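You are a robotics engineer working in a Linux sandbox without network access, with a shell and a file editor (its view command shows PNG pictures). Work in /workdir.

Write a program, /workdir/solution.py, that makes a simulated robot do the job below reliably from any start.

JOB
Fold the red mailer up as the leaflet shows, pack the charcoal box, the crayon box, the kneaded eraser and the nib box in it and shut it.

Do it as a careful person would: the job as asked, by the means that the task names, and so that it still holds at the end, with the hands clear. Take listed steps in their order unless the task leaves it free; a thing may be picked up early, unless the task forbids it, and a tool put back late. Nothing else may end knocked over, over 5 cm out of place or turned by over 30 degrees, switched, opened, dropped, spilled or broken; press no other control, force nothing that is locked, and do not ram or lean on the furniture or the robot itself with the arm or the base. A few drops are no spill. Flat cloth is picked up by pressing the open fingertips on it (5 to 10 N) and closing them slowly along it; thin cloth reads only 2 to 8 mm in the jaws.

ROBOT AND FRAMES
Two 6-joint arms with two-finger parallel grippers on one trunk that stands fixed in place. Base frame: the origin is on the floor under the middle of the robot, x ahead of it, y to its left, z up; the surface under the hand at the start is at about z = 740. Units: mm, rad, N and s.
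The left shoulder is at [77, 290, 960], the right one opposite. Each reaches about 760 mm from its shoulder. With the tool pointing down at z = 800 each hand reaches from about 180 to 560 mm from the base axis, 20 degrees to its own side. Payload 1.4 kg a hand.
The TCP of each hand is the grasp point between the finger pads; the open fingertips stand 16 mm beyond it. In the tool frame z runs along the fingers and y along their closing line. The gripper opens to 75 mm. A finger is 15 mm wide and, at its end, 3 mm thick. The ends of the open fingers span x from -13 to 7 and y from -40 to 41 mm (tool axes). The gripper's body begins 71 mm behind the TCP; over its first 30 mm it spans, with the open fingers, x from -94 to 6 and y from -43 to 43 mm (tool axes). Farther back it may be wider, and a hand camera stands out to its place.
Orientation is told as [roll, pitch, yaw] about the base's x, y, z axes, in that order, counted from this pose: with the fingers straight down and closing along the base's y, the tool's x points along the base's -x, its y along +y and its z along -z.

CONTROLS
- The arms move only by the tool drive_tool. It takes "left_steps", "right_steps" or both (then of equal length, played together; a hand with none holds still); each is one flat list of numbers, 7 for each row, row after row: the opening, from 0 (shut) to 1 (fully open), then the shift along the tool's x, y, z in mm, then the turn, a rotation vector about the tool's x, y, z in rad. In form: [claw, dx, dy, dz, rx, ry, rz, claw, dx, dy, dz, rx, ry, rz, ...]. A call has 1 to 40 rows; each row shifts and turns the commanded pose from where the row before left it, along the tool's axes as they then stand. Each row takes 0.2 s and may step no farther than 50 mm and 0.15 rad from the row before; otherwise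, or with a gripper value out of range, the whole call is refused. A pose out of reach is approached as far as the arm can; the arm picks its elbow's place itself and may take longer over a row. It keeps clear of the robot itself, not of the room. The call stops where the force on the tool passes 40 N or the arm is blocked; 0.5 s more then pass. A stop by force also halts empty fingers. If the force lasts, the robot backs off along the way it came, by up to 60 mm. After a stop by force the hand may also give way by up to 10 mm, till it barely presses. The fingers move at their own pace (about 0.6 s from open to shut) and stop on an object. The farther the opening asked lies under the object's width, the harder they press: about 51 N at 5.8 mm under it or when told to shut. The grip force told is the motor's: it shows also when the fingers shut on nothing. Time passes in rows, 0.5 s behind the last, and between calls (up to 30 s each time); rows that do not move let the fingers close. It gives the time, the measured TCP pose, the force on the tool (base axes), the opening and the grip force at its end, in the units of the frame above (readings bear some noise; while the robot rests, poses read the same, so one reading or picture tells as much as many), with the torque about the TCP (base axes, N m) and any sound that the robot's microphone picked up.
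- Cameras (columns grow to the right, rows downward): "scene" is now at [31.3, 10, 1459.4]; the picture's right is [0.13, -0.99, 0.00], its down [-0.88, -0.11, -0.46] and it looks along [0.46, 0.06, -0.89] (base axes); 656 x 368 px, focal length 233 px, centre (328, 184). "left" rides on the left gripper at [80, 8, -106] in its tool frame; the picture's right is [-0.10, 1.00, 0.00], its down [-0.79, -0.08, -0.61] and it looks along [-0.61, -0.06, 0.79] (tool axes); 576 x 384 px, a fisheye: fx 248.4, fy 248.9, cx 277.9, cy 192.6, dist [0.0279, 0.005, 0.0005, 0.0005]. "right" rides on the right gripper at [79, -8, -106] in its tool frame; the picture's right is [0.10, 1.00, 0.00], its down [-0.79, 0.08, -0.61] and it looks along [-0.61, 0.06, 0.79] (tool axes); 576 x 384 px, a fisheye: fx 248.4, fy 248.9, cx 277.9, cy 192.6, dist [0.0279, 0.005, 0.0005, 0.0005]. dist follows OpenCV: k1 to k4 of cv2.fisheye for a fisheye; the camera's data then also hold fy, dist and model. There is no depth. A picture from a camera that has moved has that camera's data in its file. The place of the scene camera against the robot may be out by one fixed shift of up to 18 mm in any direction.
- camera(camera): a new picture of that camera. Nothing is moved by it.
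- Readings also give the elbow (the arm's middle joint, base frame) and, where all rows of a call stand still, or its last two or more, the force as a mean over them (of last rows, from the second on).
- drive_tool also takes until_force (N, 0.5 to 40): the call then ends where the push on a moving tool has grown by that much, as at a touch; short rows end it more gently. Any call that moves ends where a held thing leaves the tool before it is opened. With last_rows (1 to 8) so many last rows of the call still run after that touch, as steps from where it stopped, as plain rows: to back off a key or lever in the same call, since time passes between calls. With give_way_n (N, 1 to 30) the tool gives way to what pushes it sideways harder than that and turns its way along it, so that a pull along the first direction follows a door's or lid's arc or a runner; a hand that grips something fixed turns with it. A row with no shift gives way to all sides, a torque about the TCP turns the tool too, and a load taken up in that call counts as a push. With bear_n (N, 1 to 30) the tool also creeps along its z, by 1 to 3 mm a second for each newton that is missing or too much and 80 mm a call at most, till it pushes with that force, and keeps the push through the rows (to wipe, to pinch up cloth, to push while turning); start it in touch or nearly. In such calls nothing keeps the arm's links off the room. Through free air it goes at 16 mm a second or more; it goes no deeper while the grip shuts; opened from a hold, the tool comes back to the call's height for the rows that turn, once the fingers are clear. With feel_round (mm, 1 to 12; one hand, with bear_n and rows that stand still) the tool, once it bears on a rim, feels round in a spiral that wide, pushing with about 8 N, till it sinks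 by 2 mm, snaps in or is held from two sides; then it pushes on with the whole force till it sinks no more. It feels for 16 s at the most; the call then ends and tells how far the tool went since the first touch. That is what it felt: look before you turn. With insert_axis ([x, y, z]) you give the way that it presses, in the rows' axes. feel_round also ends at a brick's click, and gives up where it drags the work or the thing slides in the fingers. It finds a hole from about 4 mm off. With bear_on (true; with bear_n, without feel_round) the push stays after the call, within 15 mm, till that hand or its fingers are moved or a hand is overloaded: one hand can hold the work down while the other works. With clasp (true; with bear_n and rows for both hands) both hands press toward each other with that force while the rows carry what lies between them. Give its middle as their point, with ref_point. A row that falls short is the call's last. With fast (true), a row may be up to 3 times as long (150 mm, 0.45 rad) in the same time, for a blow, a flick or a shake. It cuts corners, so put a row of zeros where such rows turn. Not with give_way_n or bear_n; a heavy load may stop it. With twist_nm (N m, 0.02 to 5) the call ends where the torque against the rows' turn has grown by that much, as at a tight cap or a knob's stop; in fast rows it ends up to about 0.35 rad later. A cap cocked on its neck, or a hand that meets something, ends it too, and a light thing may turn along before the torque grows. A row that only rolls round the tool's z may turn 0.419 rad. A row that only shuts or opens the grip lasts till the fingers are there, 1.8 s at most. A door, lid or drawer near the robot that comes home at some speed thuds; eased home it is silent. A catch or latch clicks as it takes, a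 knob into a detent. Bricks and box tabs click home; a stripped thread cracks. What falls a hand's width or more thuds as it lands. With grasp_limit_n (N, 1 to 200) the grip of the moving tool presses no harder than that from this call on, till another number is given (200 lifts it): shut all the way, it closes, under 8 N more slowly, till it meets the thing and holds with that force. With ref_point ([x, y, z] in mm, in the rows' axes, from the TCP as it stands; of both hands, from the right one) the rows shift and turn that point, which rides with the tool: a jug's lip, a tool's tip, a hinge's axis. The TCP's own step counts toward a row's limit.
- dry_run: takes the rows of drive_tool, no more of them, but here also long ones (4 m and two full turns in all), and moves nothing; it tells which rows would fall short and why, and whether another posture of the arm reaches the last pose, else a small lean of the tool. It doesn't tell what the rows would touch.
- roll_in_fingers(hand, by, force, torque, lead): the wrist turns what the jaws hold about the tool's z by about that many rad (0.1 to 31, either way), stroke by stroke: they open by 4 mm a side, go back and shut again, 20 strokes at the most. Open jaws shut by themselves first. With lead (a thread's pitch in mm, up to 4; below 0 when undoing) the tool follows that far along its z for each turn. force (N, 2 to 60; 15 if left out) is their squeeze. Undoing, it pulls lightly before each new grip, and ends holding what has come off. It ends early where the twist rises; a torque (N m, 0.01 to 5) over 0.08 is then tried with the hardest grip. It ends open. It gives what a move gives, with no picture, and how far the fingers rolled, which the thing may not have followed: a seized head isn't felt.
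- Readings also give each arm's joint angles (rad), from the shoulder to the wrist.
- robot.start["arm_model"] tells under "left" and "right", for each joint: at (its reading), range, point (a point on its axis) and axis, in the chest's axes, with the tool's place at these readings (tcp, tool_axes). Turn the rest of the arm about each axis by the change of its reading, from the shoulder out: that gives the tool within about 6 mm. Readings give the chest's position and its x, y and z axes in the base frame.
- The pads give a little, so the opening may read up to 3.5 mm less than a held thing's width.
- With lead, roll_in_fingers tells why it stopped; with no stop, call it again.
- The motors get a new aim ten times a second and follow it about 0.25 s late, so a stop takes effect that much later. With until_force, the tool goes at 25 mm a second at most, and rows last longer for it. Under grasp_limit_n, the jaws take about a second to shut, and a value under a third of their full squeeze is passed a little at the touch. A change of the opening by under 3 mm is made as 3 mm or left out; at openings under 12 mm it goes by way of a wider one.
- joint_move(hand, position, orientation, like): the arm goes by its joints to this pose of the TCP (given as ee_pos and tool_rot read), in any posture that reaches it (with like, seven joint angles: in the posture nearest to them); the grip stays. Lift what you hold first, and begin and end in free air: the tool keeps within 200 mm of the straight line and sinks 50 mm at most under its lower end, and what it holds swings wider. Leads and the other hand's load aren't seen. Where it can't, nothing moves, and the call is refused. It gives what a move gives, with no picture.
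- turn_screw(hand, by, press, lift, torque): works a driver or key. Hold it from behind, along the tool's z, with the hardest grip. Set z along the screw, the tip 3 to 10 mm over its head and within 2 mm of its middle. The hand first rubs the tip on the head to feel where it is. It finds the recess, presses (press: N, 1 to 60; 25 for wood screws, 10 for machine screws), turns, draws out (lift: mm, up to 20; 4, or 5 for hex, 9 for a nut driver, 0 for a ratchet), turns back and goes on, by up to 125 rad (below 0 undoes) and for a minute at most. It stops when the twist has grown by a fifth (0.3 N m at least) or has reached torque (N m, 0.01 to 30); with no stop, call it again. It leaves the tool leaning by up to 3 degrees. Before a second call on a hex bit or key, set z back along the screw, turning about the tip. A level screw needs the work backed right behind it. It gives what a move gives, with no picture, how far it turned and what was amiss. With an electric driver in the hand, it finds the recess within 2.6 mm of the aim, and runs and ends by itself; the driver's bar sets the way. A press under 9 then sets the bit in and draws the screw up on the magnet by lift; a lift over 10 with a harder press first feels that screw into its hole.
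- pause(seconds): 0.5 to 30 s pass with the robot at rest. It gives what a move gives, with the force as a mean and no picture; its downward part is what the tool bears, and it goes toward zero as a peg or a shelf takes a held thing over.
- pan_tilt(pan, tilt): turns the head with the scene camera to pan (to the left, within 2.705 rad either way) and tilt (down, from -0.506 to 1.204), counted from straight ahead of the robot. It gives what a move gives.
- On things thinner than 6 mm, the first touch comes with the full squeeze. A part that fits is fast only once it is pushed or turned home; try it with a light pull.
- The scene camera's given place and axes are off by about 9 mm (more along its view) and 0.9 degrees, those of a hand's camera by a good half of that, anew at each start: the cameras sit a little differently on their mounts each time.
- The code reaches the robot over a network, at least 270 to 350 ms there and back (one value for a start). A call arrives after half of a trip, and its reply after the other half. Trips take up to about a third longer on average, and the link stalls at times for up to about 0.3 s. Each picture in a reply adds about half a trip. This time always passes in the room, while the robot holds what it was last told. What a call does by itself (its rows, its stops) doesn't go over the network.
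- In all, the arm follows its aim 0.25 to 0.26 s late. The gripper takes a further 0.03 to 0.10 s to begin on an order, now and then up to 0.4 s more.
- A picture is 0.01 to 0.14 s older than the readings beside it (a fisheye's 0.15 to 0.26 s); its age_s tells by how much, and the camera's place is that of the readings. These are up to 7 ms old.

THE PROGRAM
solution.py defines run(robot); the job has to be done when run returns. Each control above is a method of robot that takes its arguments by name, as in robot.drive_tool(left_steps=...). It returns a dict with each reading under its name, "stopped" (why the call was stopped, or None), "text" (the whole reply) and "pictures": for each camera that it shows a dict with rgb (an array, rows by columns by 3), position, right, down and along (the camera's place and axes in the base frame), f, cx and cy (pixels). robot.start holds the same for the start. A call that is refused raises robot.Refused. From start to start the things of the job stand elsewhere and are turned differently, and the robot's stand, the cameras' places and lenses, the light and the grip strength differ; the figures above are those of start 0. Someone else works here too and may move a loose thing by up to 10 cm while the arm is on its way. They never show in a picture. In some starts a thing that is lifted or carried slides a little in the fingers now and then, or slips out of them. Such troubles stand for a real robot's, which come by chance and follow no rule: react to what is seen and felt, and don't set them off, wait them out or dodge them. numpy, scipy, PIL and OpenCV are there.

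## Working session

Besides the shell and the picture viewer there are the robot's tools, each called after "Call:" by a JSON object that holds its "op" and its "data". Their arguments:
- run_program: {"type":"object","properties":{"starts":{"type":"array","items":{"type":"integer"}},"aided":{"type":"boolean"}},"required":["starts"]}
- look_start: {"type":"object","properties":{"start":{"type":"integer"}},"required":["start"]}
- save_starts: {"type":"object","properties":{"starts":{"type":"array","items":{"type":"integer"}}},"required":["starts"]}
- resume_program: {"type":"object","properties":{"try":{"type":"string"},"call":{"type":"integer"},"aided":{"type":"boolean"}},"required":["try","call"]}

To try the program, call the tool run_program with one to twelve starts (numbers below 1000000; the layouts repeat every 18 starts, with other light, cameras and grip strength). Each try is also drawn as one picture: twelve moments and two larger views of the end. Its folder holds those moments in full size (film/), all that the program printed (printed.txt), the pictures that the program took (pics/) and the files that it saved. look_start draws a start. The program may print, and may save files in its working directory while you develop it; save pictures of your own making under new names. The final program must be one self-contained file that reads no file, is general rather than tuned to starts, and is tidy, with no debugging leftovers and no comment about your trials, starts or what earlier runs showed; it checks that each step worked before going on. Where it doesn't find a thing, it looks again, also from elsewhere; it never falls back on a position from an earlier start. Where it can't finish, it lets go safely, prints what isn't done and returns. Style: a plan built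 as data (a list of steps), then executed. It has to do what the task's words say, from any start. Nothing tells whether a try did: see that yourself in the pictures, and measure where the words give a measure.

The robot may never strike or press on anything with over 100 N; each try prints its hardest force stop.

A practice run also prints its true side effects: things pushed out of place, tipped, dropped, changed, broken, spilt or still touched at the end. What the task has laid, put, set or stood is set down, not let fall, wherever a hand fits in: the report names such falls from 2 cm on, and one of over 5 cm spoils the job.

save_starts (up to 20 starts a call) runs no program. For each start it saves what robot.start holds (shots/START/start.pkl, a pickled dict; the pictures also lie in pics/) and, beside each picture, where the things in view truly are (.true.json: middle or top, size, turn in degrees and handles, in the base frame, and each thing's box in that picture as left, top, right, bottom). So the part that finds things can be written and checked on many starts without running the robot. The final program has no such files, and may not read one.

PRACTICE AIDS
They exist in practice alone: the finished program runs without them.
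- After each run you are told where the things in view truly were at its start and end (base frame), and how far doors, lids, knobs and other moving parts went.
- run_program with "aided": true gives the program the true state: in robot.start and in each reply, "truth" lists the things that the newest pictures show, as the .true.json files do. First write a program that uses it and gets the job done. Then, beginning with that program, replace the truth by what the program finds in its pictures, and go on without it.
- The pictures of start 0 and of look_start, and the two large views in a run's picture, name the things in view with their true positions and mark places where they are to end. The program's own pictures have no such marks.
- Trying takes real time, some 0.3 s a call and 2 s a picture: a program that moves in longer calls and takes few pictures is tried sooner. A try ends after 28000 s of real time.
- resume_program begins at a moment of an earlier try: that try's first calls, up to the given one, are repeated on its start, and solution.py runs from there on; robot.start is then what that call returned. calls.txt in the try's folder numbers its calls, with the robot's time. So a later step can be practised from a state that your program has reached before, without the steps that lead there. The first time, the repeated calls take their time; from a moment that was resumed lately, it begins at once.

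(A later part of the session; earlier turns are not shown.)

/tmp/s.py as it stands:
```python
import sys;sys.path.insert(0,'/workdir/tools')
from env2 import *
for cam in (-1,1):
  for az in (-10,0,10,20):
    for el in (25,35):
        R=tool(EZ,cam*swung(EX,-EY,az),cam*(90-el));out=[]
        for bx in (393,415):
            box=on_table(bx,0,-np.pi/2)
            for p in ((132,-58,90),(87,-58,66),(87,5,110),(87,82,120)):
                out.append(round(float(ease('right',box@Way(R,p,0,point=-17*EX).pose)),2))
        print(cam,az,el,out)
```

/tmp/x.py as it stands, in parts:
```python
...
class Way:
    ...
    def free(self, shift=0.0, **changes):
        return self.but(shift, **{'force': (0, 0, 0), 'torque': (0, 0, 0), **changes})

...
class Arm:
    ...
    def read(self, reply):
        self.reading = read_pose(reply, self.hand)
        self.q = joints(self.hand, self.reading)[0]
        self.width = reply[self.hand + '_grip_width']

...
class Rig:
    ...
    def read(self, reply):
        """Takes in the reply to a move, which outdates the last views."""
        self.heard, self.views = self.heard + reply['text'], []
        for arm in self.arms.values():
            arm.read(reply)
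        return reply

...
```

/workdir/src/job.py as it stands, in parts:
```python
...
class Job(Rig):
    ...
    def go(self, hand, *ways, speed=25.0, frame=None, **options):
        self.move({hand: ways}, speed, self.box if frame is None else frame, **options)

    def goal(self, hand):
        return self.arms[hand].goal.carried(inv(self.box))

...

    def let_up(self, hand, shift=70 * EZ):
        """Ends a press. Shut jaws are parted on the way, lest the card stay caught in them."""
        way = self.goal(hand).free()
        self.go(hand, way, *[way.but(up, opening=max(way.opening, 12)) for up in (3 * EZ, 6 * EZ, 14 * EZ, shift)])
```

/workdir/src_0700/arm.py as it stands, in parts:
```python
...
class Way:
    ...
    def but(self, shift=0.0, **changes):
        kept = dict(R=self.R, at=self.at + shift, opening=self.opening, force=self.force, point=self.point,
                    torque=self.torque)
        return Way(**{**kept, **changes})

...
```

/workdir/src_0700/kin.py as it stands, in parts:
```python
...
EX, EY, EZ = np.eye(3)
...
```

```bash
cd /workdir && cat src/lid.py && cat src/sides.py
```

```text
def on_lid(job, lid):
    """Flat coordinates of the lid and its flaps -> the box's axes, with the lid at this angle."""
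    return frames({**job.angles, 'lid': lid})['lid'] @ pose(None, -CARD / 2 * EZ)


def tip_tuck(job, s):
    """Pinches the tuck flap and folds it far over by laying the lid back under it."""
    hand, grip = WORKER[s], Grip(WORKER[s], 'tuck', (s * 50, 203.8), 45.6, s, 38)

    def way(lid, slope, depth=22.0, opening=0.0, share=0.0):
        return grip.way(slope - lid, depth, opening, 5 * share, 270 * share).carried(on_lid(job, lid))
    hold_front(job, s)
    lid = job.angles['lid']
    slope = np.clip(lid + job.angles['tuck'], 20, 60)
    job.travel({hand: [way(lid, slope, -25, 50), way(lid, slope, -5, 50)]}, 150)
    job.go(hand, way(lid, slope, opening=50), *[way(lid, slope)] * 3, speed=7)
    job.note('pinch', hand)
    job.go(hand, *[way(*np.array([lid, slope]) * (1 - t) + np.array([-68, 75]) * t, share=min(1, 3 * t))
                   for t in np.linspace(0.1, 1, 8)], *[way(-68, 75, share=1)] * 15, speed=7)
    job.note('tipped', hand, *HANDS)
    job.go(hand, way(-50, 66, share=0.4), way(-30, 55), way(-8, 70), speed=8)
    job.note('back', hand, *HANDS)
    job.angles.update(lid=-27, tuck=80)
    job.go(hand, way(-27, 53), *[way(-27, 53, opening=40)] * 2, way(-27, 53, -25, 40),
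           way(-27, 53, -25, 40).but([s * 90, 0, -10]), speed=14)


def tip_wing(job, s):
    """Pinches a wing of the lid and turns it to the front."""
    hand, name = WORKER[s], 'wing' + TAG[s]
    grip = Grip(hand, name, (s * 86.9, 156), 43.1, s, -10)

    def way(angle, depth=14.0, opening=0.0, torque=0.0):
        return grip.way(angle, depth, opening, torque=torque).carried(on_lid(job, job.angles['lid']))
    start = max(12.0, job.angles[name])
    job.travel({hand: [way(start, -30, 50).but(-40 * EY), way(start, -25, 50), way(start, -5, 50)]}, 100)
    job.go(hand, way(start, opening=50), *[way(start)] * 3, speed=7)
    job.note('pinch', hand)
    job.go(hand, *[way(angle, torque=100) for angle in (*np.linspace(start + 15, 100, 5), *[100] * 8)], speed=8)
    job.note('tipped', hand)
    job.angles[name] = 54
    job.go(hand, way(54), *[way(54, opening=40)] * 2, way(54, -30, 40), speed=12)


def fold_wing(job, s):
    """Pushes a wing nearly flat onto the lid, so that it springs back to square."""
    hand, name = WORKER[s], 'wing' + TAG[s]

    def way(angle, share=1.0, radius=31.0):
        lid = job.angles['lid'] - share * np.interp(angle, (90, 160), (0, 12))
        T = frames({**job.angles, 'lid': lid, name: angle})[name]
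        azimuth = np.interp(angle, (30, 90, 165), (12, 28, 64))
        R = tool(swung(swung(s * EX, -EY, azimuth), EZ, 20), swung(s * EX, -EY, azimuth + 90))
        return Way(R, apply(T, (s * (86.9 + radius), 152, -CARD / 2)), 0, share * 85 / radius * T[:3, 2], CORNER)
    hold_front(job, s)
    if job.angles[name] < 40:
        tip_wing(job, s)
    rest = job.angles[name]
    start = way(rest - 30, 0)
    job.travel({hand: [start.but([s * 35, -25, 0]), start.but(25 * s * EX), start]})
    job.go(hand, *[way(rest + t * (168 - rest), min(1, 2 * t)) for t in np.linspace(0, 1, 9)],
           *[way(168)] * 20, speed=8)
    job.note('wing', hand, hand, 'scene')
    job.angles[name] = 92
    job.go(hand, way(130, 0.5), way(100, 0.1), way(65, 0), way(65, 0).but([s * 40, -20, 0]), speed=10)


def hold_side(job, s):
    """Sets one fingertip against the outside of a side wall, so that the other bears down on the middle of its top."""
    R = leaning(s, 55, 25)
    way = Way(R, (s * 92, -32, 56), 12, -17 * EZ, fingertip(R, EZ, 12))
    job.travel({WORKER[s]: [way.free([s * 40, 0, 30]), way.free([s * 16, 0, 4])]}, 80)
    job.go(WORKER[s], way.free(4 * EZ), way.free(-2 * EZ), way, speed=4)
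    job.note('hold', WORKER[s])


def press_lid(job, s):
    """Presses a lid that is all but shut down, and feels whether it has gone all the way."""
    hand, R = WORKER[s], tool(swung(EZ, -EY, -2), s * EX, 10)
    way = Way(R, (s * 15, -65, 57), 45, -2 * EZ, fingertip(R, -EY, 45, 0.7))
    if not job.goal(hand).force.any():
        job.travel({hand: [way.free(45 * EZ), way.free(25 * EZ)]}, 100)
        job.go(hand, way, speed=4)
    for press in (10, 20):
        job.go(hand, way.but(force=-press * EZ))
        job.note('press', hand, *HANDS)
        job.lid_home = job.arms[hand].here(0, way.point).at[2] < TABLE + way.at[2] + 3
    job.misses[press_lid] += 1
    job.let_up(hand, 40 * EZ)


def shut(job, s):
    """One fingertip pulls the lid over, the other squeezes the tuck flap in and leads it down behind the front wall."""
    set_straight(job)
    hold_side(job, -s)
    hand, rest, job.misses[press_lid] = WORKER[s], job.angles['lid'], 0

    def moment(lid):
        return np.interp(lid - rest, (0, 3, 30, 60), (0, 40, 170, 220))

    def pull(lid, opening=74.0):
        R = tool(swung(EZ, -EY, np.interp(lid, (15, 45), (12, -2))), s * EX, np.interp(lid, (5, 45), (40, 10)))
        T = on_lid(job, lid)
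        at = apply(T, (s * 15, 203.8, 0)) - np.interp(lid, (-10, 12), (22, 31)) * swung(EZ, -EY, max(lid, 12))
        force = moment(lid) / np.interp(lid, (5, 20), (99, 68)) * T[:3, 2]
        return Way(R, at, opening, force, fingertip(R, EY, opening, 0.7))

    def astride(lid, y, z, tilt, opening):
        R = tool(swung(EZ, -EY, tilt), s * EX, 10)
        force = -moment(lid) / (51.6 - y - opening / 2) * EZ
        return Way(R, (s * 15, y, z), opening, force, fingertip(R, -EY, opening, 0.7))

    def squeeze(lid, tuck, reach):
        T = frames({**job.angles, 'lid': lid, 'tuck': tuck})
        a, b = [apply(T[name], (0, 203.8 + y, -CARD / 2)) for name, y in (('tuck', reach), ('lid', -reach))]
        return astride(lid, a[1], a[2], lid + tuck / 2 - 90, 4 * round(np.linalg.norm(a - b) / 4 - 0.4))
    start = pull(rest).but(11 * EY)
    job.travel({hand: [start.but([s * 140, -12, 48]), start.but([0, -12, 48])]}, 150)
    job.go(hand, start, speed=15)
    job.note('touch', hand, *HANDS)
    job.go(hand, *[pull(angle) for angle in (rest, *np.linspace(rest + 3, 51, 7))], speed=6)
    job.note('lid51', hand, *HANDS)
    job.go(hand, *[pull(51, opening) for opening in (68, 62, 56, 52)],
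           *[squeeze(*at) for at in np.linspace((49, 84, 32), (55, 118, 30), 10)], speed=3)
    job.note('squeezed', hand, *HANDS)
    job.go(hand, astride(62, -38, 74, 24, 32), astride(73, -42, 62, 24, 32), speed=4)
    job.note('in', hand, *HANDS)
    job.go(hand, astride(74, -48, 60, 21, 38), astride(76, -55, 60, 15, 45), speed=2)
    job.note('free', hand, *HANDS)
    job.go(hand, astride(84, -61, 58, 6, 45), astride(90, -65, 57, -2, 45), speed=1.5)
    job.note('down', hand, *HANDS)
    press_lid(job, s)
    job.let_up(WORKER[-s], np.array([-s * 30, 0, 35]))
    job.angles.update(lid=90, tuck=88)


def push_open(job, s):
    """Lays a half shut lid back again, with a fingertip that bears on its tuck flap."""
    hand, rest = WORKER[s], job.angles['lid']

    def way(lid, share=1.0):
        R = tool(swung(EZ, -EY, np.interp(lid, (-30, 50), (9, 20))), s * EX, np.interp(lid, (5, 45), (40, 10)))
        T = frames({**job.angles, 'lid': lid, 'tuck': max(job.angles['tuck'], 100)})
        along, inward = T['lid'][:3, 1], T['lid'][:3, 2]
        force = -np.interp(lid, (15, 60), (7, 3)) * along - np.interp(rest - lid, (0, 40), (0.5, 2.5)) * inward
        return Way(R, apply(T['tuck'], (0, 219, -CARD / 2)), 0, share * force, CORNER).but((1 - share) * 20 * along)
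    release_front(job)
    hold_side(job, -s)
    job.travel({hand: [way(rest, 0).but([s * 140, 0, 30]), way(rest, 0).but(20 * EZ), way(rest, 0)]}, 150)
    job.go(hand, way(rest), way(rest), speed=4)
    job.note('touch', hand, *HANDS)
    job.go(hand, *[way(lid) for lid in np.linspace(rest, 0, 5)], speed=6)
    job.note('half', hand, *HANDS)
    job.go(hand, *[way(lid) for lid in np.linspace(0, -62, 5)], *[way(-62)] * 15, speed=6)
    job.note('open', hand, *HANDS)
    job.angles['lid'] = -20
    job.go(hand, way(-40), way(-20), way(-20, 0), way(-20, 0).but([s * 140, 0, 40]), speed=10)
    job.let_up(WORKER[-s], np.array([-s * 30, 0, 35]))
HOLD_DEPTH, CARRY_ANGLE = 24.0, 72.0
WORKER, TAG = {-1: 'left', 1: 'right'}, {-1: ' L', 1: ' R'}


def leaning(s, outward, frontward):
    """Tool axes with the camera toward the box's front, the wrist leaned toward side s and toward the front."""
    return tool(swung(EZ, s * EX, outward), -EY, frontward)


def carry(job, grip, path):
    """Pinches the front wall and slides the box along a path by it."""
    pinch(job, grip, HOLD_DEPTH)
    if not pinched(job, grip.hand):
        raise Trouble('the front wall was missed')
    way = grip.way(max(CARRY_ANGLE, job.angles['front']), HOLD_DEPTH).but(EZ)
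    job.move({grip.hand: [way.carried(box) for box in [job.box] + path]}, 14)
    job.box = path[-1]


def turn_round(job):
    """Turns the box by its front wall toward the robot, as far as one grip allows."""
    path = slide(job.box, job.facing(), 1.0)

    def reach(grip):
        easy = [grip.ease(box, [job.angles['front'], CARRY_ANGLE]) > 0.2 for box in [job.box] + path]
        return np.cumprod(easy).sum() - 1
    grip = easiest((reach(g) - g.lean / 100, g) for g in grips('front'))
    carry(job, grip, path[:reach(grip)])
    let_go(job, grip, job.angles['front'], HOLD_DEPTH)


def holding(s):
    return Grip(WORKER[-s], 'front', (-s * 60, -51.6), 52.1, s, 36)


def can_hold(job, s):
    return min(holding(s).ease(box, [job.angles['front'], CARRY_ANGLE], HOLD_DEPTH)
               for box in [job.box] + slide(job.box, job.facing(), 1.0)) > 0.08 and job.lies_at(job.facing(), 110, 30)


def hold_front(job, s):
    """For work on side s, the other hand takes the front wall, sets the box straight and bears down on it."""
    grip = holding(s)
    if job.holder == grip.hand:
        return
    release_front(job)
    if not can_hold(job, s):
        turn_round(job)
        job.look()
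    carry(job, grip, slide(job.box, job.facing(), 1.0))
    rest = job.angles['front']
    job.go(grip.hand, grip.way(max(CARRY_ANGLE, rest), HOLD_DEPTH, press=6),
           grip.way(np.clip(rest, 83, 90), HOLD_DEPTH, press=12, torque=100 * (rest < 80)), speed=6)
    job.holder, job.front_rest, job.angles['front'] = grip.hand, min(rest, 90), 90
    if not pinched(job, grip.hand):
        raise Trouble('the front wall slipped out of the fingers')
    job.look()


def release_front(job, *creases):
    if job.holder:
        s = SIDE[job.holder]
        grip, job.holder, job.angles['front'] = holding(s), None, job.front_rest
        job.go(grip.hand, grip.way(job.front_rest, HOLD_DEPTH, press=4), speed=6)
        let_go(job, grip, job.front_rest, HOLD_DEPTH)
        job.go(grip.hand, job.goal(grip.hand).but([-s * 90, -20, 20]), speed=40)
        job.look('front', *creases)


def set_straight(job):
    if not job.lies_at(job.facing(), 15, 7):
        hold_front(job, 1)
    release_front(job)


def fold_ear(job, s, wall):
    """Pushes an ear of the front or back wall far in with a fingertip, so that it springs back to square."""
    hand, name, back = WORKER[s], wall + ' ear' + TAG[s], wall == 'back'

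    def way(angle, share=1.0, radius=31.0):
        t = back * np.interp(angle, (20, 100), (0, 1))
        T = frames({**job.angles, name: angle, 'back': (1 - t) * job.angles['back'] + t * 90})[name]
        return Way(tool(swung(EZ, -EY, 4 * back + 20 * t), -s * EX, -30),
                   apply(T, (s * (94.8 + radius), 75 if back else -75, -4)), 0,
                   share * (55 / radius * T[:3, 2] - 1.5 * t * EZ), CORNER)
    hold_front(job, s)
    start = way(job.angles[name] - 22, 0)
    job.travel({hand: [start.but([s * 25, 0, 45]), start]}, 70)
    most = 154 if back else 143
    job.go(hand, *[way(angle) for angle in np.linspace(job.angles[name] + 15, most, 8)], *[way(most)] * 16, speed=8)
    job.note('ear', hand)
    job.angles[name] = 82
    job.go(hand, way(115, 0.5), way(90, 0.1), way(60, 0), way(60, 0).but([s * 25, 0, 45]), speed=10)


def side_way(s, outer, roll, radius, opening, outward, share=1.0):
    """The finger on the inner half of a side wall that is raised and rolled by these angles."""
    tag = TAG[s]
    T = frames({'outer' + tag: outer, 'top' + tag: roll / 2, 'inner' + tag: roll / 2})['inner' + tag]
    at = apply(T, (s * (158.2 + radius), np.interp(roll, (60, 120), (-20, -10)), -CARD / 2))
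    R = leaning(s, outward, np.interp(outer, (25, 70), (0, 38)))
    point = fingertip(R, -s * EX, opening, 2.5) if radius < 50 else fingertip(R, -s * EX, opening, 4.5) - 18 * EZ
    return Way(R, at, opening, share * 110 / radius * (T[:3, 2] + s * T[:3, 0] * (roll > 110)), point)


def get_under(job, s):
    """Tips the box to get a finger under a side wall that lies flat."""
    hand, holder = WORKER[s], WORKER[-s]
    under = side_way(s, 6, 7, 50, 0, 45, 0)
    job.travel({hand: [under.but([s * 32, 0, 50]), under.but([s * 32, 0, 8])]}, 70)
    held, crease = job.goal(holder), pose(None, -s * 98.2 * EX)
    tipped = held.free().carried(crease @ pose(turn(-s * 0.125 * EY)) @ inv(crease))
    job.move({hand: [under.but(s * 32 * EX)] * 3 + [under], holder: [held.free(), tipped]}, 5, job.box)
    job.move({hand: [side_way(s, 14, 14, 50, 0, 45, 0.3)], holder: [held.free(), held]}, 5, job.box)
    job.go(hand, side_way(s, 30, 20, 50, 0, 45, 0.5), speed=9)


def raise_side(job, s):
    """Folds a side wall up and its inner half over, from flat or from where it has sprung back to."""
    hand, outer = WORKER[s], job.angles['outer' + TAG[s]]

    def outside(x, outward, opening, push=0.0):
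        R = leaning(s, outward, 38 - outward / 3)
        return Way(R, (s * x, -12, 35), opening, -s * push * EX, fingertip(R, s * EX, opening))
    if outer > 25 and job.misses[roll_in, s]:
        job.travel({hand: [outside(190, 45, 62).but(30 * EZ), outside(190, 45, 62)]}, 70)
        job.go(hand, outside(110, 45, 62), *[outside(99, *k, 4) for k in ((45, 62), (20, 46), (0, 41))], speed=6)
    else:
        if outer > 25:
            start = side_way(s, outer - 15, 0, 34, 0, 45, 0)
            job.travel({hand: [start.but([s * 45, 0, 30]), start.but(s * 45 * EX), start]}, 70)
        else:
            get_under(job, s)
        job.go(hand, side_way(s, 47, 22, 34, 0, 35, 0.4), side_way(s, 66, 22, 35, 0, 15, 0.4),
               side_way(s, 88, 24, 36, 10, 0, 0.5), speed=9)
        job.go(hand, *[side_way(s, 90, roll, 37, gap, 0) for roll, gap in ((60, 45), (95, 54), (125, 50))], speed=5)
    job.angles['outer' + TAG[s]] = 90
    job.note('up', hand, hand, 'scene')


def roll_in(job, s):
    """Rolls the inner wall over the ears and squeezes it, low down, till its tab drops into the slot."""
    hand, tag = WORKER[s], TAG[s]
    job.misses[roll_in, s] += 1
    narrower = min(38, job.goal(hand).opening - 9)
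    job.go(hand, side_way(s, 90, 150, 37, narrower, 0), side_way(s, 90, 168, 37, 26, 0), speed=5)
    job.angles.update({'top' + tag: 78, 'inner' + tag: 102, 'front': 90, 'back': 87})
    job.note('168', hand)

    def astride(z, opening, press=0.0):
        return Way(leaning(s, 0, 38), (s * 94.7, -13, z), opening, -press * EZ, CORNER)
    job.go(hand, *[astride(14, 16, -2).but(-3 * s * EX)] * 2, *[astride(14, 0, -2)] * 3, speed=3)
    for opening in (8.5, 9.2, 7.8):
        job.go(hand, *[astride(15, 15)] * 2, *[astride(31, 15)] * 2, *[astride(29, opening)] * 4,
               astride(27, opening, 12), *[astride(21, opening, 17)] * 3, astride(19, opening), speed=4)
        job.note('stroke', hand)
        if 'click' in job.heard:
            break
    job.go(hand, *[astride(19, 32)] * 3, astride(72, 32).but(-5 * EY), astride(80, 32).but([s * 60, -20, 0]),
           speed=14)
    job.note('off', hand)


def press_home(job, s):
    """Presses on the top of a rolled side wall, so that its tab sits deep in the slot."""
    hand = WORKER[s]

    def way(z, press=0.0):
        return Way(leaning(s, 0, 31), (s * 92, -16, z), 0, -press * EZ, CORNER)
    job.travel({hand: [way(75).but([s * 60, -20, 0]), way(72)]}, 75)
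    job.go(hand, way(62), way(53), *[way(54, 22)] * 2, speed=4)
    job.note('pressed', hand)
    job.go(hand, way(56), way(68), way(75).but([s * 60, -20, 0]))
    job.angles.update({'top' + TAG[s]: 90, 'inner' + TAG[s]: 90})


def square_back(job, s):
    """Nudges the back wall upright from behind, so that its ears lie low enough for the side wall to roll over."""
    def way(x, y):
        return Way(tool(EZ, s * EX, 50), (s * x, y, 95), 0, point=CORNER)
    behind = apply(frames(job.angles)['lid'], (0, 145, 0))[1] + 32
    job.travel({WORKER[s]: [way(170, -20), way(170, behind), way(113, behind)]}, 95)
    job.go(WORKER[s], way(113, 40), way(113, 40), speed=6)
    job.note('square', WORKER[s], 'scene', WORKER[s])
    job.angles['back'] = 88
    job.go(WORKER[s], way(115, 88), way(170, 90), way(170, -20))


def fold_side(job):
    """Rolls a side wall in; one whose wing is bent comes second, when the back wall is held upright."""
    s = min({-1, 1} - job.clicked, key=lambda s: (max(job.angles['wing' + TAG[s]], 7), s))
    outer, *others = [name + TAG[s] for name in ('outer', 'top', 'wing')]

    def caught():
        return job.angles[outer] > 78 and job.misses[roll_in, s] > (0 if 'click' in job.heard else 2)
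    hold_front(job, s)
    job.go(WORKER[-s], holding(s).way(90, HOLD_DEPTH, press=12, torque=100))
    if not caught():
        if job.angles['back'] < 87 and not job.clicked:
            square_back(job, s)
            job.look('back')
        raise_side(job, s)
        job.heard = ''
        roll_in(job, s)
    if 'click' not in job.heard:
        job.look(outer, *others)
    if job.angles[outer] > 78:
        press_home(job, s)
        job.look(outer, *others)
    if caught():
        job.clicked.add(s)
        job.latched.update({name + TAG[s]: 90.0 for name in ('outer', 'top', 'inner', 'front ear', 'back ear')})
        job.angles.update(job.latched)
        job.front_rest = 88
```

```bash
cd /workdir && python - <<'E'
p='src/job.py';s=open(p).read()
a=s.index('    def let_up(')
s=s[:a]+'''    def let_up(self, hand, shift=70 * EZ):
        """Ends a press. Shut jaws are parted once they are just clear, lest the card stay caught in them."""
        way = self.goal(hand).free()
        parted = way.but(opening=max(way.opening, 12))
        self.go(hand, way, way.but(6 * EZ), *[way.but(10 * EZ)] * 2, *[parted.but(14 * EZ)] * 3, parted.but(shift))
'''
open(p,'w').write(s)
E
LAST=11 ./go.sh 115/104 160
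```

```text
(no output)
```

Call:
{"op": "resume_program", "data": {"try": "115_start104", "call": 160}}

```text
start 104: the program ran to its end; ended at 664 s after 52 calls; force stops 0; side effects: none; picture: runs/119_start104/film.png
truly, at the start (base frame, mm): red mailer middle [431.0, -78.0, 741.0], turned -97.0 degrees; charcoal box middle [469.0, 217.0, 748.0], turned 41.0 degrees; red mailer inside top [435.0, -79.0, 743.0], turned -97.0 degrees; crayon box middle [454.0, -370.0, 748.0], turned -86.0 degrees; kneaded eraser middle [350.0, 185.0, 748.0], turned -41.0 degrees; nib box middle [304.0, -335.0, 748.0], turned 71.0 degrees; red mailer right front ear middle [341.0, -186.0, 741.0], turned to -0.0 degrees (shut 90.0, open 0.0); red mailer right inner wall middle [410.0, -261.0, 741.0], turned to 0.0 degrees (shut 90.0, open 0.0); red mailer right wall top middle [413.0, -232.0, 741.0], turned to -0.0 degrees (shut 90.0, open 0.0); red mailer right outer wall middle [417.0, -202.0, 741.0], turned to -0.0 degrees (shut 90.0, open 0.0); red mailer left front ear middle [368.0, 47.0, 741.0], turned to -0.0 degrees (shut 90.0, open 0.0); red mailer front wall middle [354.0, -69.0, 741.0], turned to 0.0 degrees (shut 90.0, open 0.0); red mailer left outer wall middle [445.0, 46.0, 741.0], turned to -0.0 degrees (shut 90.0, open 0.0); red mailer right back ear middle [494.0, -203.0, 741.0], turned to 0.0 degrees (shut 90.0, open 0.0); red mailer left wall top middle [448.0, 76.0, 741.0], turned to -0.0 degrees (shut 90.0, open 0.0); red mailer left inner wall middle [452.0, 105.0, 741.0], turned to 0.0 degrees (shut 90.0, open 0.0)
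truly, at the end (base frame, mm): red mailer middle [414.0, -33.0, 741.0], turned -69.0 degrees; charcoal box middle [502.0, 283.0, 748.0], turned -30.0 degrees; red mailer inside top [418.0, -31.0, 743.0], turned -69.0 degrees; crayon box middle [462.0, -379.0, 748.0], turned 0.0 degrees; kneaded eraser middle [384.0, 305.0, 748.0], turned 1.0 degrees; nib box middle [268.0, -427.0, 748.0], turned 74.0 degrees; red mailer right front ear middle [403.0, -158.0, 769.0], turned to 35.7 degrees (shut 90.0, open 0.0); red mailer left inner wall middle [349.0, 139.0, 742.0], turned to -0.0 degrees (shut 90.0, open 0.0); red mailer right inner wall middle [480.0, -204.0, 742.0], turned to 0.4 degrees (shut 90.0, open 0.0); red mailer left lid wing middle [442.0, 92.0, 843.0], turned to 0.2 degrees (shut 90.0, open 0.0); red mailer right wall top middle [470.0, -177.0, 742.0], turned to 0.5 degrees (shut 90.0, open 0.0); red mailer right outer wall middle [459.0, -149.0, 742.0], turned to 0.1 degrees (shut 90.0, open 0.0); red mailer left wall top middle [359.0, 112.0, 742.0], turned to -0.0 degrees (shut 90.0, open 0.0); red mailer left back ear middle [430.0, 98.0, 765.0], turned to -13.9 degrees (shut 90.0, open 0.0); red mailer right lid wing middle [518.0, -107.0, 843.0], turned to 0.2 degrees (shut 90.0, open 0.0); red mailer left outer wall middle [370.0, 84.0, 742.0], turned to 0.5 degrees (shut 90.0, open 0.0)
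truly, parts that move: red mailer right front ear turns from 90 (shut) to 0 (open) degrees: -0 at the start, -0 to 36 on the way, 35.7 at the end; red mailer right inner wall turns from 90 (shut) to 0 (open) degrees: 0 at the start, 0 to 0.4 on the way, 0.4 at the end; red mailer right wall top turns from 90 (shut) to 0 (open) degrees: -0 at the start, -0 to 0.5 on the way, 0.5 at the end; red mailer right outer wall turns from 90 (shut) to 0 (open) degrees: -0 at the start, -0 to 0.5 on the way, 0.1 at the end; red mailer left front ear turns from 90 (shut) to 0 (open) degrees: -0 at the start, -0 to -0 on the way, -0 at the end; red mailer front wall turns from 90 (shut) to 0 (open) degrees: 0 at the start, 0 to 95.2 on the way, 53.8 at the end; red mailer left outer wall turns from 90 (shut) to 0 (open) degrees: -0 at the start, -0 to 0.8 on the way, 0.5 at the end; red mailer right back ear turns from 90 (shut) to 0 (open) degrees: 0 at the start, -29 to 0.4 on the way, -13.9 at the end
```

```bash
cd /workdir && cut -c1-200 runs/119_start104/out.txt; python tools/final.py && cp solution.py data/final_120.py && rm -rf src_0900 && cp -r src src_0900 && wc solution.py
```

```text
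 163 look q 0.93 moved [0 0 0] 
== 163 raise the back wall t=510
 167 taken l off [4 2 0] F [ 1 -2 -2] w 2.1
 168 drawn l off [7 7 1] F [-2 -2  6] w 2.1
 177 look q 0.87 moved [-4 -3  1] {'back': 42, 'tuck': 4}
 179 under l off [-1  5 -4] F [ 0 -2 -1] w 0.0
 180 110 l off [-2  3 -5] F [ 0 -5 -1] w 0.0
 182 164 l off [-3  6  8] F [  1  -9 -19] w 0.0
 190 look q 0.83 moved [  2 -10  -1] {'back': 81, 'lid': -1, 'tuck': -3, 'back ear L': -14, 'back ear R': -14}
== 190 raise the front wall t=599
 192 taken r off [1 6 8] F [ 0  0 -2] w 2.4
 194 97 r off [1 4 0] F [ 0 -1 -2] w 2.4
 202 look q 0.87 moved [0 0 0] {'front': 54}
== 202 turn the front wall to the robot t=636
 212 look q 0.93 moved [ 2 -3  0] 
DONE
cpu 14
unused set()
undefined set()
twice set()
2187 lines; over 120: 0 over 132: []
no doc []
  2186  13818 104128 solution.py
```

Call:
{"op": "run_program", "data": {"starts": [109,110,111,112,113,114,115,116,117,118,119,120]}}

```text
start 109: the program ran to its end; ended at 1412 s after 479 calls; force stops 0; side effects: none; picture: runs/120_start109/film.png
truly, at the start (base frame, mm): red mailer middle [377.0, 3.0, 741.0], turned -87.0 degrees; charcoal box middle [542.0, 316.0, 748.0], turned -117.0 degrees; red mailer inside top [381.0, 3.0, 743.0], turned -87.0 degrees; crayon box middle [357.0, -305.0, 748.0], turned -44.0 degrees; kneaded eraser middle [378.0, 283.0, 748.0], turned 107.0 degrees; nib box middle [585.0, -254.0, 748.0], turned 97.0 degrees; red mailer right inner wall middle [386.0, -180.0, 741.0], turned to 0.0 degrees (shut 90.0, open 0.0); red mailer right wall top middle [384.0, -152.0, 741.0], turned to -0.0 degrees (shut 90.0, open 0.0); red mailer right outer wall middle [383.0, -122.0, 741.0], turned to -0.0 degrees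 (shut 90.0, open 0.0); red mailer right front ear middle [306.0, -118.0, 741.0], turned to -0.0 degrees (shut 90.0, open 0.0); red mailer right back ear middle [459.0, -110.0, 741.0], turned to 0.0 degrees (shut 90.0, open 0.0); red mailer left front ear middle [295.0, 117.0, 741.0], turned to -0.0 degrees (shut 90.0, open 0.0); red mailer left outer wall middle [371.0, 128.0, 741.0], turned to -0.0 degrees (shut 90.0, open 0.0); red mailer left wall top middle [370.0, 158.0, 741.0], turned to -0.0 degrees (shut 90.0, open 0.0); red mailer left inner wall middle [368.0, 187.0, 741.0], turned to 0.0 degrees (shut 90.0, open 0.0); red mailer front wall middle [299.0, -1.0, 741.0], turned to 0.0 degrees (shut 90.0, open 0.0)
truly, at the end (base frame, mm): red mailer right wall top middle [401.0, -106.0, 794.0], turned to 93.9 degrees (shut 90.0, open 0.0); red mailer right outer wall middle [401.0, -110.0, 768.0], turned to 89.5 degrees (shut 90.0, open 0.0); red mailer left wall top middle [412.0, 84.0, 794.0], turned to 94.9 degrees (shut 90.0, open 0.0); red mailer right inner wall middle [401.0, -102.0, 768.0], turned to 85.3 degrees (shut 90.0, open 0.0); red mailer right lid wing middle [402.0, -98.0, 773.0], turned to 89.8 degrees (shut 90.0, open 0.0); red mailer left outer wall middle [413.0, 87.0, 768.0], turned to 89.5 degrees (shut 90.0, open 0.0); red mailer left inner wall middle [412.0, 80.0, 768.0], turned to 84.3 degrees (shut 90.0, open 0.0); red mailer left lid wing middle [413.0, 74.0, 773.0], turned to 93.9 degrees (shut 90.0, open 0.0); red mailer lid middle [407.0, -11.0, 792.0], turned to 91.2 degrees (shut 90.0, open 0.0); red mailer front wall middle [355.0, -8.0, 768.0], turned to 89.3 degrees (shut 90.0, open 0.0); red mailer tuck flap middle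 [358.0, -8.0, 767.0], turned to 88.3 degrees (shut 90.0, open 0.0); red mailer back wall middle [458.0, -14.0, 768.0], turned to 91.2 degrees (shut 90.0, open 0.0); straight arm middle [489.0, -621.0, 747.0], turned -84.0 degrees; bent leg middle [359.0, -683.0, 751.0], turned -95.0 degrees
truly, parts that move: red mailer right inner wall turns from 90 (shut) to 0 (open) degrees: 0 at the start, 0 to 111.5 on the way, 85.3 at the end; red mailer right wall top turns from 90 (shut) to 0 (open) degrees: -0 at the start, -0 to 97 on the way, 93.9 at the end; red mailer right outer wall turns from 90 (shut) to 0 (open) degrees: -0 at the start, -0 to 90.5 on the way, 89.5 at the end; red mailer right front ear turns from 90 (shut) to 0 (open) degrees: -0 at the start, -0 to 148 on the way, 89.4 at the end; red mailer right back ear turns from 90 (shut) to 0 (open) degrees: 0 at the start, -53.8 to 138.9 on the way, 89.4 at the end; red mailer left front ear turns from 90 (shut) to 0 (open) degrees: -0 at the start, -0 to 146.5 on the way, 89.4 at the end; red mailer left outer wall turns from 90 (shut) to 0 (open) degrees: -0 at the start, -0 to 90.5 on the way, 89.5 at the end; red mailer left wall top turns from 90 (shut) to 0 (open) degrees: -0 at the start, -0.1 to 96.7 on the way, 94.9 at the end
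The mailer is folded, packed and shut.

start 110: the program ran to its end; ended at 1194 s after 424 calls; force stops 2, the hardest at 40 N; side effects: none; picture: runs/120_start110/film.png
truly, at the start (base frame, mm): red mailer middle [465.0, 150.0, 741.0], turned -43.0 degrees; charcoal box middle [525.0, 444.0, 748.0], turned 3.0 degrees; red mailer inside top [468.0, 153.0, 743.0], turned -43.0 degrees; crayon box middle [671.0, -54.0, 748.0], turned 101.0 degrees; kneaded eraser middle [395.0, 415.0, 748.0], turned -29.0 degrees; nib box middle [433.0, -204.0, 748.0], turned -159.0 degrees; red mailer left inner wall middle [330.0, 275.0, 741.0], turned to -0.0 degrees (shut 90.0, open 0.0); red mailer left wall top middle [352.0, 255.0, 741.0], turned to -0.0 degrees (shut 90.0, open 0.0); red mailer left outer wall middle [373.0, 235.0, 741.0], turned to -0.0 degrees (shut 90.0, open 0.0); red mailer left front ear middle [327.0, 174.0, 741.0], turned to -0.0 degrees (shut 90.0, open 0.0); red mailer left back ear middle [431.0, 286.0, 741.0], turned to 0.0 degrees (shut 90.0, open 0.0); red mailer front wall middle [412.0, 93.0, 741.0], turned to 0.0 degrees (shut 90.0, open 0.0); red mailer right front ear middle [498.0, 14.0, 741.0], turned to -0.0 degrees (shut 90.0, open 0.0); red mailer left lid wing middle [493.0, 335.0, 741.0], turned to 0.0 degrees (shut 90.0, open 0.0); red mailer back wall middle [518.0, 207.0, 741.0], turned to -0.0 degrees (shut 90.0, open 0.0); red mailer right outer wall middle [556.0, 64.0, 741.0], turned to -0.0 degrees (shut 90.0, open 0.0)
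truly, at the end (base frame, mm): red mailer right wall top middle [404.0, -102.0, 794.0], turned to 92.0 degrees (shut 90.0, open 0.0); red mailer left wall top middle [420.0, 88.0, 794.0], turned to 94.8 degrees (shut 90.0, open 0.0); red mailer right outer wall middle [403.0, -105.0, 768.0], turned to 89.5 degrees (shut 90.0, open 0.0); red mailer right inner wall middle [404.0, -98.0, 769.0], turned to 87.2 degrees (shut 90.0, open 0.0); red mailer right lid wing middle [405.0, -94.0, 773.0], turned to 89.8 degrees (shut 90.0, open 0.0); red mailer left outer wall middle [421.0, 91.0, 768.0], turned to 89.5 degrees (shut 90.0, open 0.0); red mailer left inner wall middle [420.0, 84.0, 768.0], turned to 84.4 degrees (shut 90.0, open 0.0); red mailer left lid wing middle [420.0, 78.0, 773.0], turned to 94.6 degrees (shut 90.0, open 0.0); red mailer lid middle [412.0, -7.0, 792.0], turned to 91.1 degrees (shut 90.0, open 0.0); bent leg middle [410.0, -583.0, 751.0], turned -95.0 degrees; red mailer front wall middle [360.0, -3.0, 768.0], turned to 89.3 degrees (shut 90.0, open 0.0); red mailer tuck flap middle [363.0, -3.0, 767.0], turned to 88.4 degrees (shut 90.0, open 0.0); straight arm middle [539.0, -521.0, 747.0], turned -84.0 degrees; red mailer back wall middle [463.0, -12.0, 768.0], turned to 91.1 degrees (shut 90.0, open 0.0)
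truly, parts that move: red mailer left inner wall turns from 90 (shut) to 0 (open) degrees: -0 at the start, -0.1 to 111.7 on the way, 84.4 at the end; red mailer left wall top turns from 90 (shut) to 0 (open) degrees: -0 at the start, -0.1 to 94.8 on the way, 94.8 at the end; red mailer left outer wall turns from 90 (shut) to 0 (open) degrees: -0 at the start, -0 to 90.5 on the way, 89.5 at the end; red mailer left front ear turns from 90 (shut) to 0 (open) degrees: -0 at the start, -0 to 144.6 on the way, 89.4 at the end; red mailer left back ear turns from 90 (shut) to 0 (open) degrees: 0 at the start, -27.9 to 138.6 on the way, 89.4 at the end; red mailer front wall turns from 90 (shut) to 0 (open) degrees: 0 at the start, 0 to 95 on the way, 89.3 at the end; red mailer right front ear turns from 90 (shut) to 0 (open) degrees: -0 at the start, -0 to 142.2 on the way, 89.4 at the end; red mailer left lid wing turns from 90 (shut) to 0 (open) degrees: 0 at the start, 0 to 163.4 on the way, 94.6 at the end
slide the mailer round: a move was cut short: stopped in row 15 (left hand): the force on the tool passed its limit at 40 N (the readings are from after the stop); the commanded pose is now the measured one
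The mailer is folded, packed and shut.

start 111: the program ran to its end; ended at 1438 s after 486 calls; force stops 0; side effects: none; picture: runs/120_start111/film.png
truly, at the start (base frame, mm): red mailer middle [354.0, -79.0, 741.0], turned -129.0 degrees; charcoal box middle [334.0, 308.0, 748.0], turned 150.0 degrees; red mailer inside top [358.0, -82.0, 743.0], turned -129.0 degrees; crayon box middle [348.0, -361.0, 748.0], turned 146.0 degrees; kneaded eraser middle [543.0, 112.0, 748.0], turned -139.0 degrees; nib box middle [482.0, -359.0, 748.0], turned 24.0 degrees; red mailer front wall middle [294.0, -31.0, 741.0], turned to 0.0 degrees (shut 90.0, open 0.0); red mailer left front ear middle [368.0, 60.0, 741.0], turned to -0.0 degrees (shut 90.0, open 0.0); red mailer left outer wall middle [432.0, 19.0, 741.0], turned to -0.0 degrees (shut 90.0, open 0.0); red mailer right front ear middle [221.0, -123.0, 741.0], turned to -0.0 degrees (shut 90.0, open 0.0); red mailer left wall top middle [451.0, 42.0, 741.0], turned to -0.0 degrees (shut 90.0, open 0.0); red mailer left inner wall middle [469.0, 65.0, 741.0], turned to 0.0 degrees (shut 90.0, open 0.0); red mailer right outer wall middle [277.0, -177.0, 741.0], turned to -0.0 degrees (shut 90.0, open 0.0); red mailer back wall middle [416.0, -128.0, 741.0], turned to -0.0 degrees (shut 90.0, open 0.0); red mailer left back ear middle [487.0, -35.0, 741.0], turned to 0.0 degrees (shut 90.0, open 0.0); red mailer right wall top middle [258.0, -200.0, 741.0], turned to -0.0 degrees (shut 90.0, open 0.0)
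truly, at the end (base frame, mm): red mailer right wall top middle [404.0, -105.0, 794.0], turned to 94.7 degrees (shut 90.0, open 0.0); red mailer right outer wall middle [404.0, -108.0, 768.0], turned to 89.5 degrees (shut 90.0, open 0.0); red mailer right inner wall middle [405.0, -101.0, 768.0], turned to 84.5 degrees (shut 90.0, open 0.0); red mailer left wall top middle [412.0, 85.0, 794.0], turned to 94.8 degrees (shut 90.0, open 0.0); red mailer right lid wing middle [405.0, -97.0, 773.0], turned to 88.8 degrees (shut 90.0, open 0.0); red mailer left outer wall middle [412.0, 89.0, 768.0], turned to 89.5 degrees (shut 90.0, open 0.0); red mailer left inner wall middle [412.0, 81.0, 768.0], turned to 84.4 degrees (shut 90.0, open 0.0); red mailer left lid wing middle [413.0, 76.0, 773.0], turned to 94.6 degrees (shut 90.0, open 0.0); red mailer lid middle [409.0, -10.0, 792.0], turned to 91.4 degrees (shut 90.0, open 0.0); red mailer front wall middle [357.0, -8.0, 768.0], turned to 89.3 degrees (shut 90.0, open 0.0); red mailer tuck flap middle [360.0, -8.0, 767.0], turned to 88.2 degrees (shut 90.0, open 0.0); red mailer back wall middle [459.0, -12.0, 768.0], turned to 91.2 degrees (shut 90.0, open 0.0); straight arm middle [439.0, -671.0, 747.0], turned -84.0 degrees
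truly, parts that move: red mailer front wall turns from 90 (shut) to 0 (open) degrees: 0 at the start, -1.2 to 94.4 on the way, 89.3 at the end; red mailer left front ear turns from 90 (shut) to 0 (open) degrees: -0 at the start, -0 to 144.1 on the way, 89.4 at the end; red mailer left outer wall turns from 90 (shut) to 0 (open) degrees: -0 at the start, -0 to 90.5 on the way, 89.5 at the end; red mailer right front ear turns from 90 (shut) to 0 (open) degrees: -0 at the start, -0 to 143.6 on the way, 89.4 at the end; red mailer left wall top turns from 90 (shut) to 0 (open) degrees: -0 at the start, -0 to 96.9 on the way, 94.8 at the end; red mailer left inner wall turns from 90 (shut) to 0 (open) degrees: 0 at the start, 0 to 110.3 on the way, 84.4 at the end; red mailer right outer wall turns from 90 (shut) to 0 (open) degrees: -0 at the start, -0.1 to 90.5 on the way, 89.5 at the end; red mailer back wall turns from 90 (shut) to 0 (open) degrees: -0 at the start, -0 to 157.7 on the way, 91.2 at the end
The mailer is folded, packed and shut.

start 112: the program ran to its end; ended at 1273 s after 440 calls; force stops 0; side effects: none; picture: runs/120_start112/film.png
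truly, at the start (base frame, mm): red mailer middle [486.0, -78.0, 741.0], turned 139.0 degrees; charcoal box middle [588.0, 147.0, 748.0], turned -32.0 degrees; red mailer inside top [484.0, -81.0, 743.0], turned 139.0 degrees; crayon box middle [408.0, -434.0, 748.0], turned -154.0 degrees; kneaded eraser middle [657.0, 52.0, 748.0], turned -87.0 degrees; nib box middle [548.0, -339.0, 748.0], turned 42.0 degrees; bent leg middle [460.0, -783.0, 751.0], turned -95.0 degrees; red mailer tuck flap middle [339.0, -250.0, 741.0], turned to -0.0 degrees (shut 90.0, open 0.0); straight arm middle [589.0, -721.0, 747.0], turned -84.0 degrees; red mailer left lid wing middle [466.0, -265.0, 741.0], turned to 0.0 degrees (shut 90.0, open 0.0); red mailer right inner wall middle [347.0, 42.0, 741.0], turned to -0.0 degrees (shut 90.0, open 0.0); red mailer lid middle [386.0, -195.0, 741.0], turned to -0.0 degrees (shut 90.0, open 0.0); red mailer right front ear middle [447.0, 57.0, 741.0], turned to -0.0 degrees (shut 90.0, open 0.0)
truly, at the end (base frame, mm): red mailer right wall top middle [402.0, -101.0, 794.0], turned to 94.7 degrees (shut 90.0, open 0.0); red mailer right outer wall middle [402.0, -104.0, 768.0], turned to 89.5 degrees (shut 90.0, open 0.0); red mailer right inner wall middle [402.0, -97.0, 768.0], turned to 84.5 degrees (shut 90.0, open 0.0); red mailer left wall top middle [414.0, 89.0, 794.0], turned to 94.9 degrees (shut 90.0, open 0.0); red mailer right lid wing middle [403.0, -93.0, 773.0], turned to 88.8 degrees (shut 90.0, open 0.0); red mailer left outer wall middle [415.0, 93.0, 768.0], turned to 89.5 degrees (shut 90.0, open 0.0); red mailer left inner wall middle [414.0, 86.0, 768.0], turned to 84.3 degrees (shut 90.0, open 0.0);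 red mailer left lid wing middle [414.0, 80.0, 773.0], turned to 93.2 degrees (shut 90.0, open 0.0); red mailer lid middle [409.0, -6.0, 792.0], turned to 91.2 degrees (shut 90.0, open 0.0); red mailer front wall middle [357.0, -2.0, 768.0], turned to 89.2 degrees (shut 90.0, open 0.0); red mailer tuck flap middle [359.0, -2.0, 767.0], turned to 88.3 degrees (shut 90.0, open 0.0); red mailer back wall middle [459.0, -9.0, 768.0], turned to 91.3 degrees (shut 90.0, open 0.0)
truly, parts that move: red mailer tuck flap turns from 90 (shut) to 0 (open) degrees: -0 at the start, -24 to 140.3 on the way, 88.3 at the end; red mailer left lid wing turns from 90 (shut) to 0 (open) degrees: 0 at the start, 0 to 160.9 on the way, 93.2 at the end; red mailer right inner wall turns from 90 (shut) to 0 (open) degrees: -0 at the start, -0 to 111.6 on the way, 84.5 at the end; red mailer lid turns from 90 (shut) to 0 (open) degrees: -0 at the start, -61.6 to 91.4 on the way, 91.2 at the end; red mailer right front ear turns from 90 (shut) to 0 (open) degrees: -0 at the start, -0 to 144.9 on the way, 89.4 at the end; red mailer right lid wing turns from 90 (shut) to 0 (open) degrees: 0 at the start, 0 to 152.8 on the way, 88.8 at the end; red mailer left back ear turns from 90 (shut) to 0 (open) degrees: 0 at the start, -28 to 142.5 on the way, 89.4 at the end; red mailer back wall turns from 90 (shut) to 0 (open) degrees: -0 at the start, -0 to 146.8 on the way, 91.3 at the end
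make room: the charcoal box is not seen where it was
The mailer is folded, packed and shut.

start 113: the program ran to its end; ended at 1228 s after 423 calls; force stops 0; side effects: none; picture: runs/120_start113/film.png
truly, at the start (base frame, mm): red mailer middle [476.0, 15.0, 741.0], turned -107.0 degrees; charcoal box middle [467.0, 413.0, 748.0], turned -40.0 degrees; red mailer inside top [480.0, 13.0, 743.0], turned -107.0 degrees; crayon box middle [429.0, -323.0, 748.0], turned 6.0 degrees; kneaded eraser middle [482.0, 292.0, 748.0], turned -120.0 degrees; nib box middle [541.0, -182.0, 748.0], turned -127.0 degrees; red mailer right front ear middle [369.0, -75.0, 741.0], turned to -0.0 degrees (shut 90.0, open 0.0); red mailer left front ear middle [437.0, 149.0, 742.0], turned to -0.0 degrees (shut 90.0, open 0.0); red mailer right inner wall middle [422.0, -161.0, 741.0], turned to -0.0 degrees (shut 90.0, open 0.0); red mailer right wall top middle [431.0, -133.0, 741.0], turned to -0.0 degrees (shut 90.0, open 0.0); red mailer right outer wall middle [440.0, -105.0, 741.0], turned to -0.0 degrees (shut 90.0, open 0.0); red mailer front wall middle [402.0, 37.0, 741.0], turned to 0.0 degrees (shut 90.0, open 0.0); red mailer left outer wall middle [513.0, 134.0, 741.0], turned to -0.0 degrees (shut 90.0, open 0.0); red mailer left wall top middle [522.0, 163.0, 742.0], turned to -0.0 degrees (shut 90.0, open 0.0); red mailer left inner wall middle [530.0, 190.0, 742.0], turned to -0.0 degrees (shut 90.0, open 0.0); red mailer right back ear middle [515.0, -120.0, 741.0], turned to 0.0 degrees (shut 90.0, open 0.0)
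truly, at the end (base frame, mm): red mailer right wall top middle [414.0, -101.0, 794.0], turned to 94.7 degrees (shut 90.0, open 0.0); red mailer right outer wall middle [414.0, -105.0, 768.0], turned to 89.5 degrees (shut 90.0, open 0.0); red mailer left wall top middle [426.0, 89.0, 794.0], turned to 94.7 degrees (shut 90.0, open 0.0); red mailer right inner wall middle [414.0, -98.0, 768.0], turned to 84.5 degrees (shut 90.0, open 0.0); red mailer right lid wing middle [415.0, -94.0, 773.0], turned to 88.8 degrees (shut 90.0, open 0.0); red mailer left outer wall middle [426.0, 92.0, 768.0], turned to 89.5 degrees (shut 90.0, open 0.0); red mailer left inner wall middle [426.0, 85.0, 768.0], turned to 84.5 degrees (shut 90.0, open 0.0); red mailer left lid wing middle [426.0, 79.0, 773.0], turned to 93.5 degrees (shut 90.0, open 0.0); red mailer lid middle [420.0, -6.0, 792.0], turned to 91.1 degrees (shut 90.0, open 0.0); red mailer front wall middle [368.0, -3.0, 768.0], turned to 89.1 degrees (shut 90.0, open 0.0); red mailer tuck flap middle [371.0, -3.0, 767.0], turned to 88.4 degrees (shut 90.0, open 0.0); red mailer back wall middle [471.0, -9.0, 768.0], turned to 91.3 degrees (shut 90.0, open 0.0); straight arm middle [539.0, -621.0, 747.0], turned -84.0 degrees; bent leg middle [410.0, -683.0, 751.0], turned -95.0 degrees
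truly, parts that move: red mailer right front ear turns from 90 (shut) to 0 (open) degrees: -0 at the start, -0 to 143.5 on the way, 89.4 at the end; red mailer left front ear turns from 90 (shut) to 0 (open) degrees: -0 at the start, -0.1 to 144.3 on the way, 89.4 at the end; red mailer right inner wall turns from 90 (shut) to 0 (open) degrees: -0 at the start, -0 to 111.2 on the way, 84.5 at the end; red mailer right wall top turns from 90 (shut) to 0 (open) degrees: -0 at the start, -0 to 95 on the way, 94.7 at the end; red mailer right outer wall turns from 90 (shut) to 0 (open) degrees: -0 at the start, -0.1 to 90.5 on the way, 89.5 at the end; red mailer front wall turns from 90 (shut) to 0 (open) degrees: 0 at the start, 0 to 96 on the way, 89.1 at the end; red mailer left outer wall turns from 90 (shut) to 0 (open) degrees: -0 at the start, -0 to 90.5 on the way, 89.5 at the end; red mailer left wall top turns from 90 (shut) to 0 (open) degrees: -0 at the start, -0.2 to 95 on the way, 94.7 at the end
The mailer is folded, packed and shut.

start 114: the program ran to its end; ended at 1139 s after 423 calls; force stops 0; side effects: none; picture: runs/120_start114/film.png
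truly, at the start (base frame, mm): red mailer middle [442.0, -68.0, 741.0], turned 85.0 degrees; charcoal box middle [572.0, 246.0, 748.0], turned -21.0 degrees; red mailer inside top [438.0, -68.0, 743.0], turned 85.0 degrees; crayon box middle [498.0, -438.0, 748.0], turned 165.0 degrees; kneaded eraser middle [582.0, 108.0, 748.0], turned 13.0 degrees; nib box middle [353.0, -383.0, 748.0], turned 92.0 degrees; red mailer left inner wall middle [425.0, -251.0, 741.0], turned to 0.0 degrees (shut 90.0, open 0.0); red mailer left wall top middle [428.0, -222.0, 741.0], turned to -0.0 degrees (shut 90.0, open 0.0); red mailer left back ear middle [355.0, -178.0, 741.0], turned to 0.0 degrees (shut 90.0, open 0.0); red mailer left outer wall middle [430.0, -193.0, 741.0], turned to -0.0 degrees (shut 90.0, open 0.0); red mailer left lid wing middle [278.0, -159.0, 741.0], turned to 0.0 degrees (shut 90.0, open 0.0); red mailer left front ear middle [507.0, -192.0, 741.0], turned to -0.0 degrees (shut 90.0, open 0.0); red mailer back wall middle [364.0, -61.0, 741.0], turned to -0.0 degrees (shut 90.0, open 0.0); red mailer lid middle [288.0, -54.0, 741.0], turned to -0.0 degrees (shut 90.0, open 0.0); red mailer front wall middle [519.0, -75.0, 741.0], turned to 0.0 degrees (shut 90.0, open 0.0); red mailer tuck flap middle [216.0, -47.0, 741.0], turned to -0.0 degrees (shut 90.0, open 0.0)
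truly, at the end (base frame, mm): red mailer right wall top middle [400.0, -102.0, 794.0], turned to 93.8 degrees (shut 90.0, open 0.0); red mailer left wall top middle [406.0, 89.0, 794.0], turned to 94.9 degrees (shut 90.0, open 0.0); red mailer right outer wall middle [400.0, -105.0, 768.0], turned to 89.5 degrees (shut 90.0, open 0.0); red mailer left outer wall middle [407.0, 92.0, 768.0], turned to 89.5 degrees (shut 90.0, open 0.0); red mailer right inner wall middle [401.0, -98.0, 768.0], turned to 85.4 degrees (shut 90.0, open 0.0); red mailer right lid wing middle [401.0, -94.0, 773.0], turned to 88.8 degrees (shut 90.0, open 0.0); red mailer left inner wall middle [406.0, 85.0, 768.0], turned to 84.5 degrees (shut 90.0, open 0.0); red mailer left lid wing middle [407.0, 79.0, 773.0], turned to 93.3 degrees (shut 90.0, open 0.0); red mailer lid middle [404.0, -7.0, 792.0], turned to 91.3 degrees (shut 90.0, open 0.0); red mailer front wall middle [352.0, -5.0, 768.0], turned to 89.2 degrees (shut 90.0, open 0.0); red mailer back wall middle [454.0, -8.0, 768.0], turned to 91.2 degrees (shut 90.0, open 0.0)
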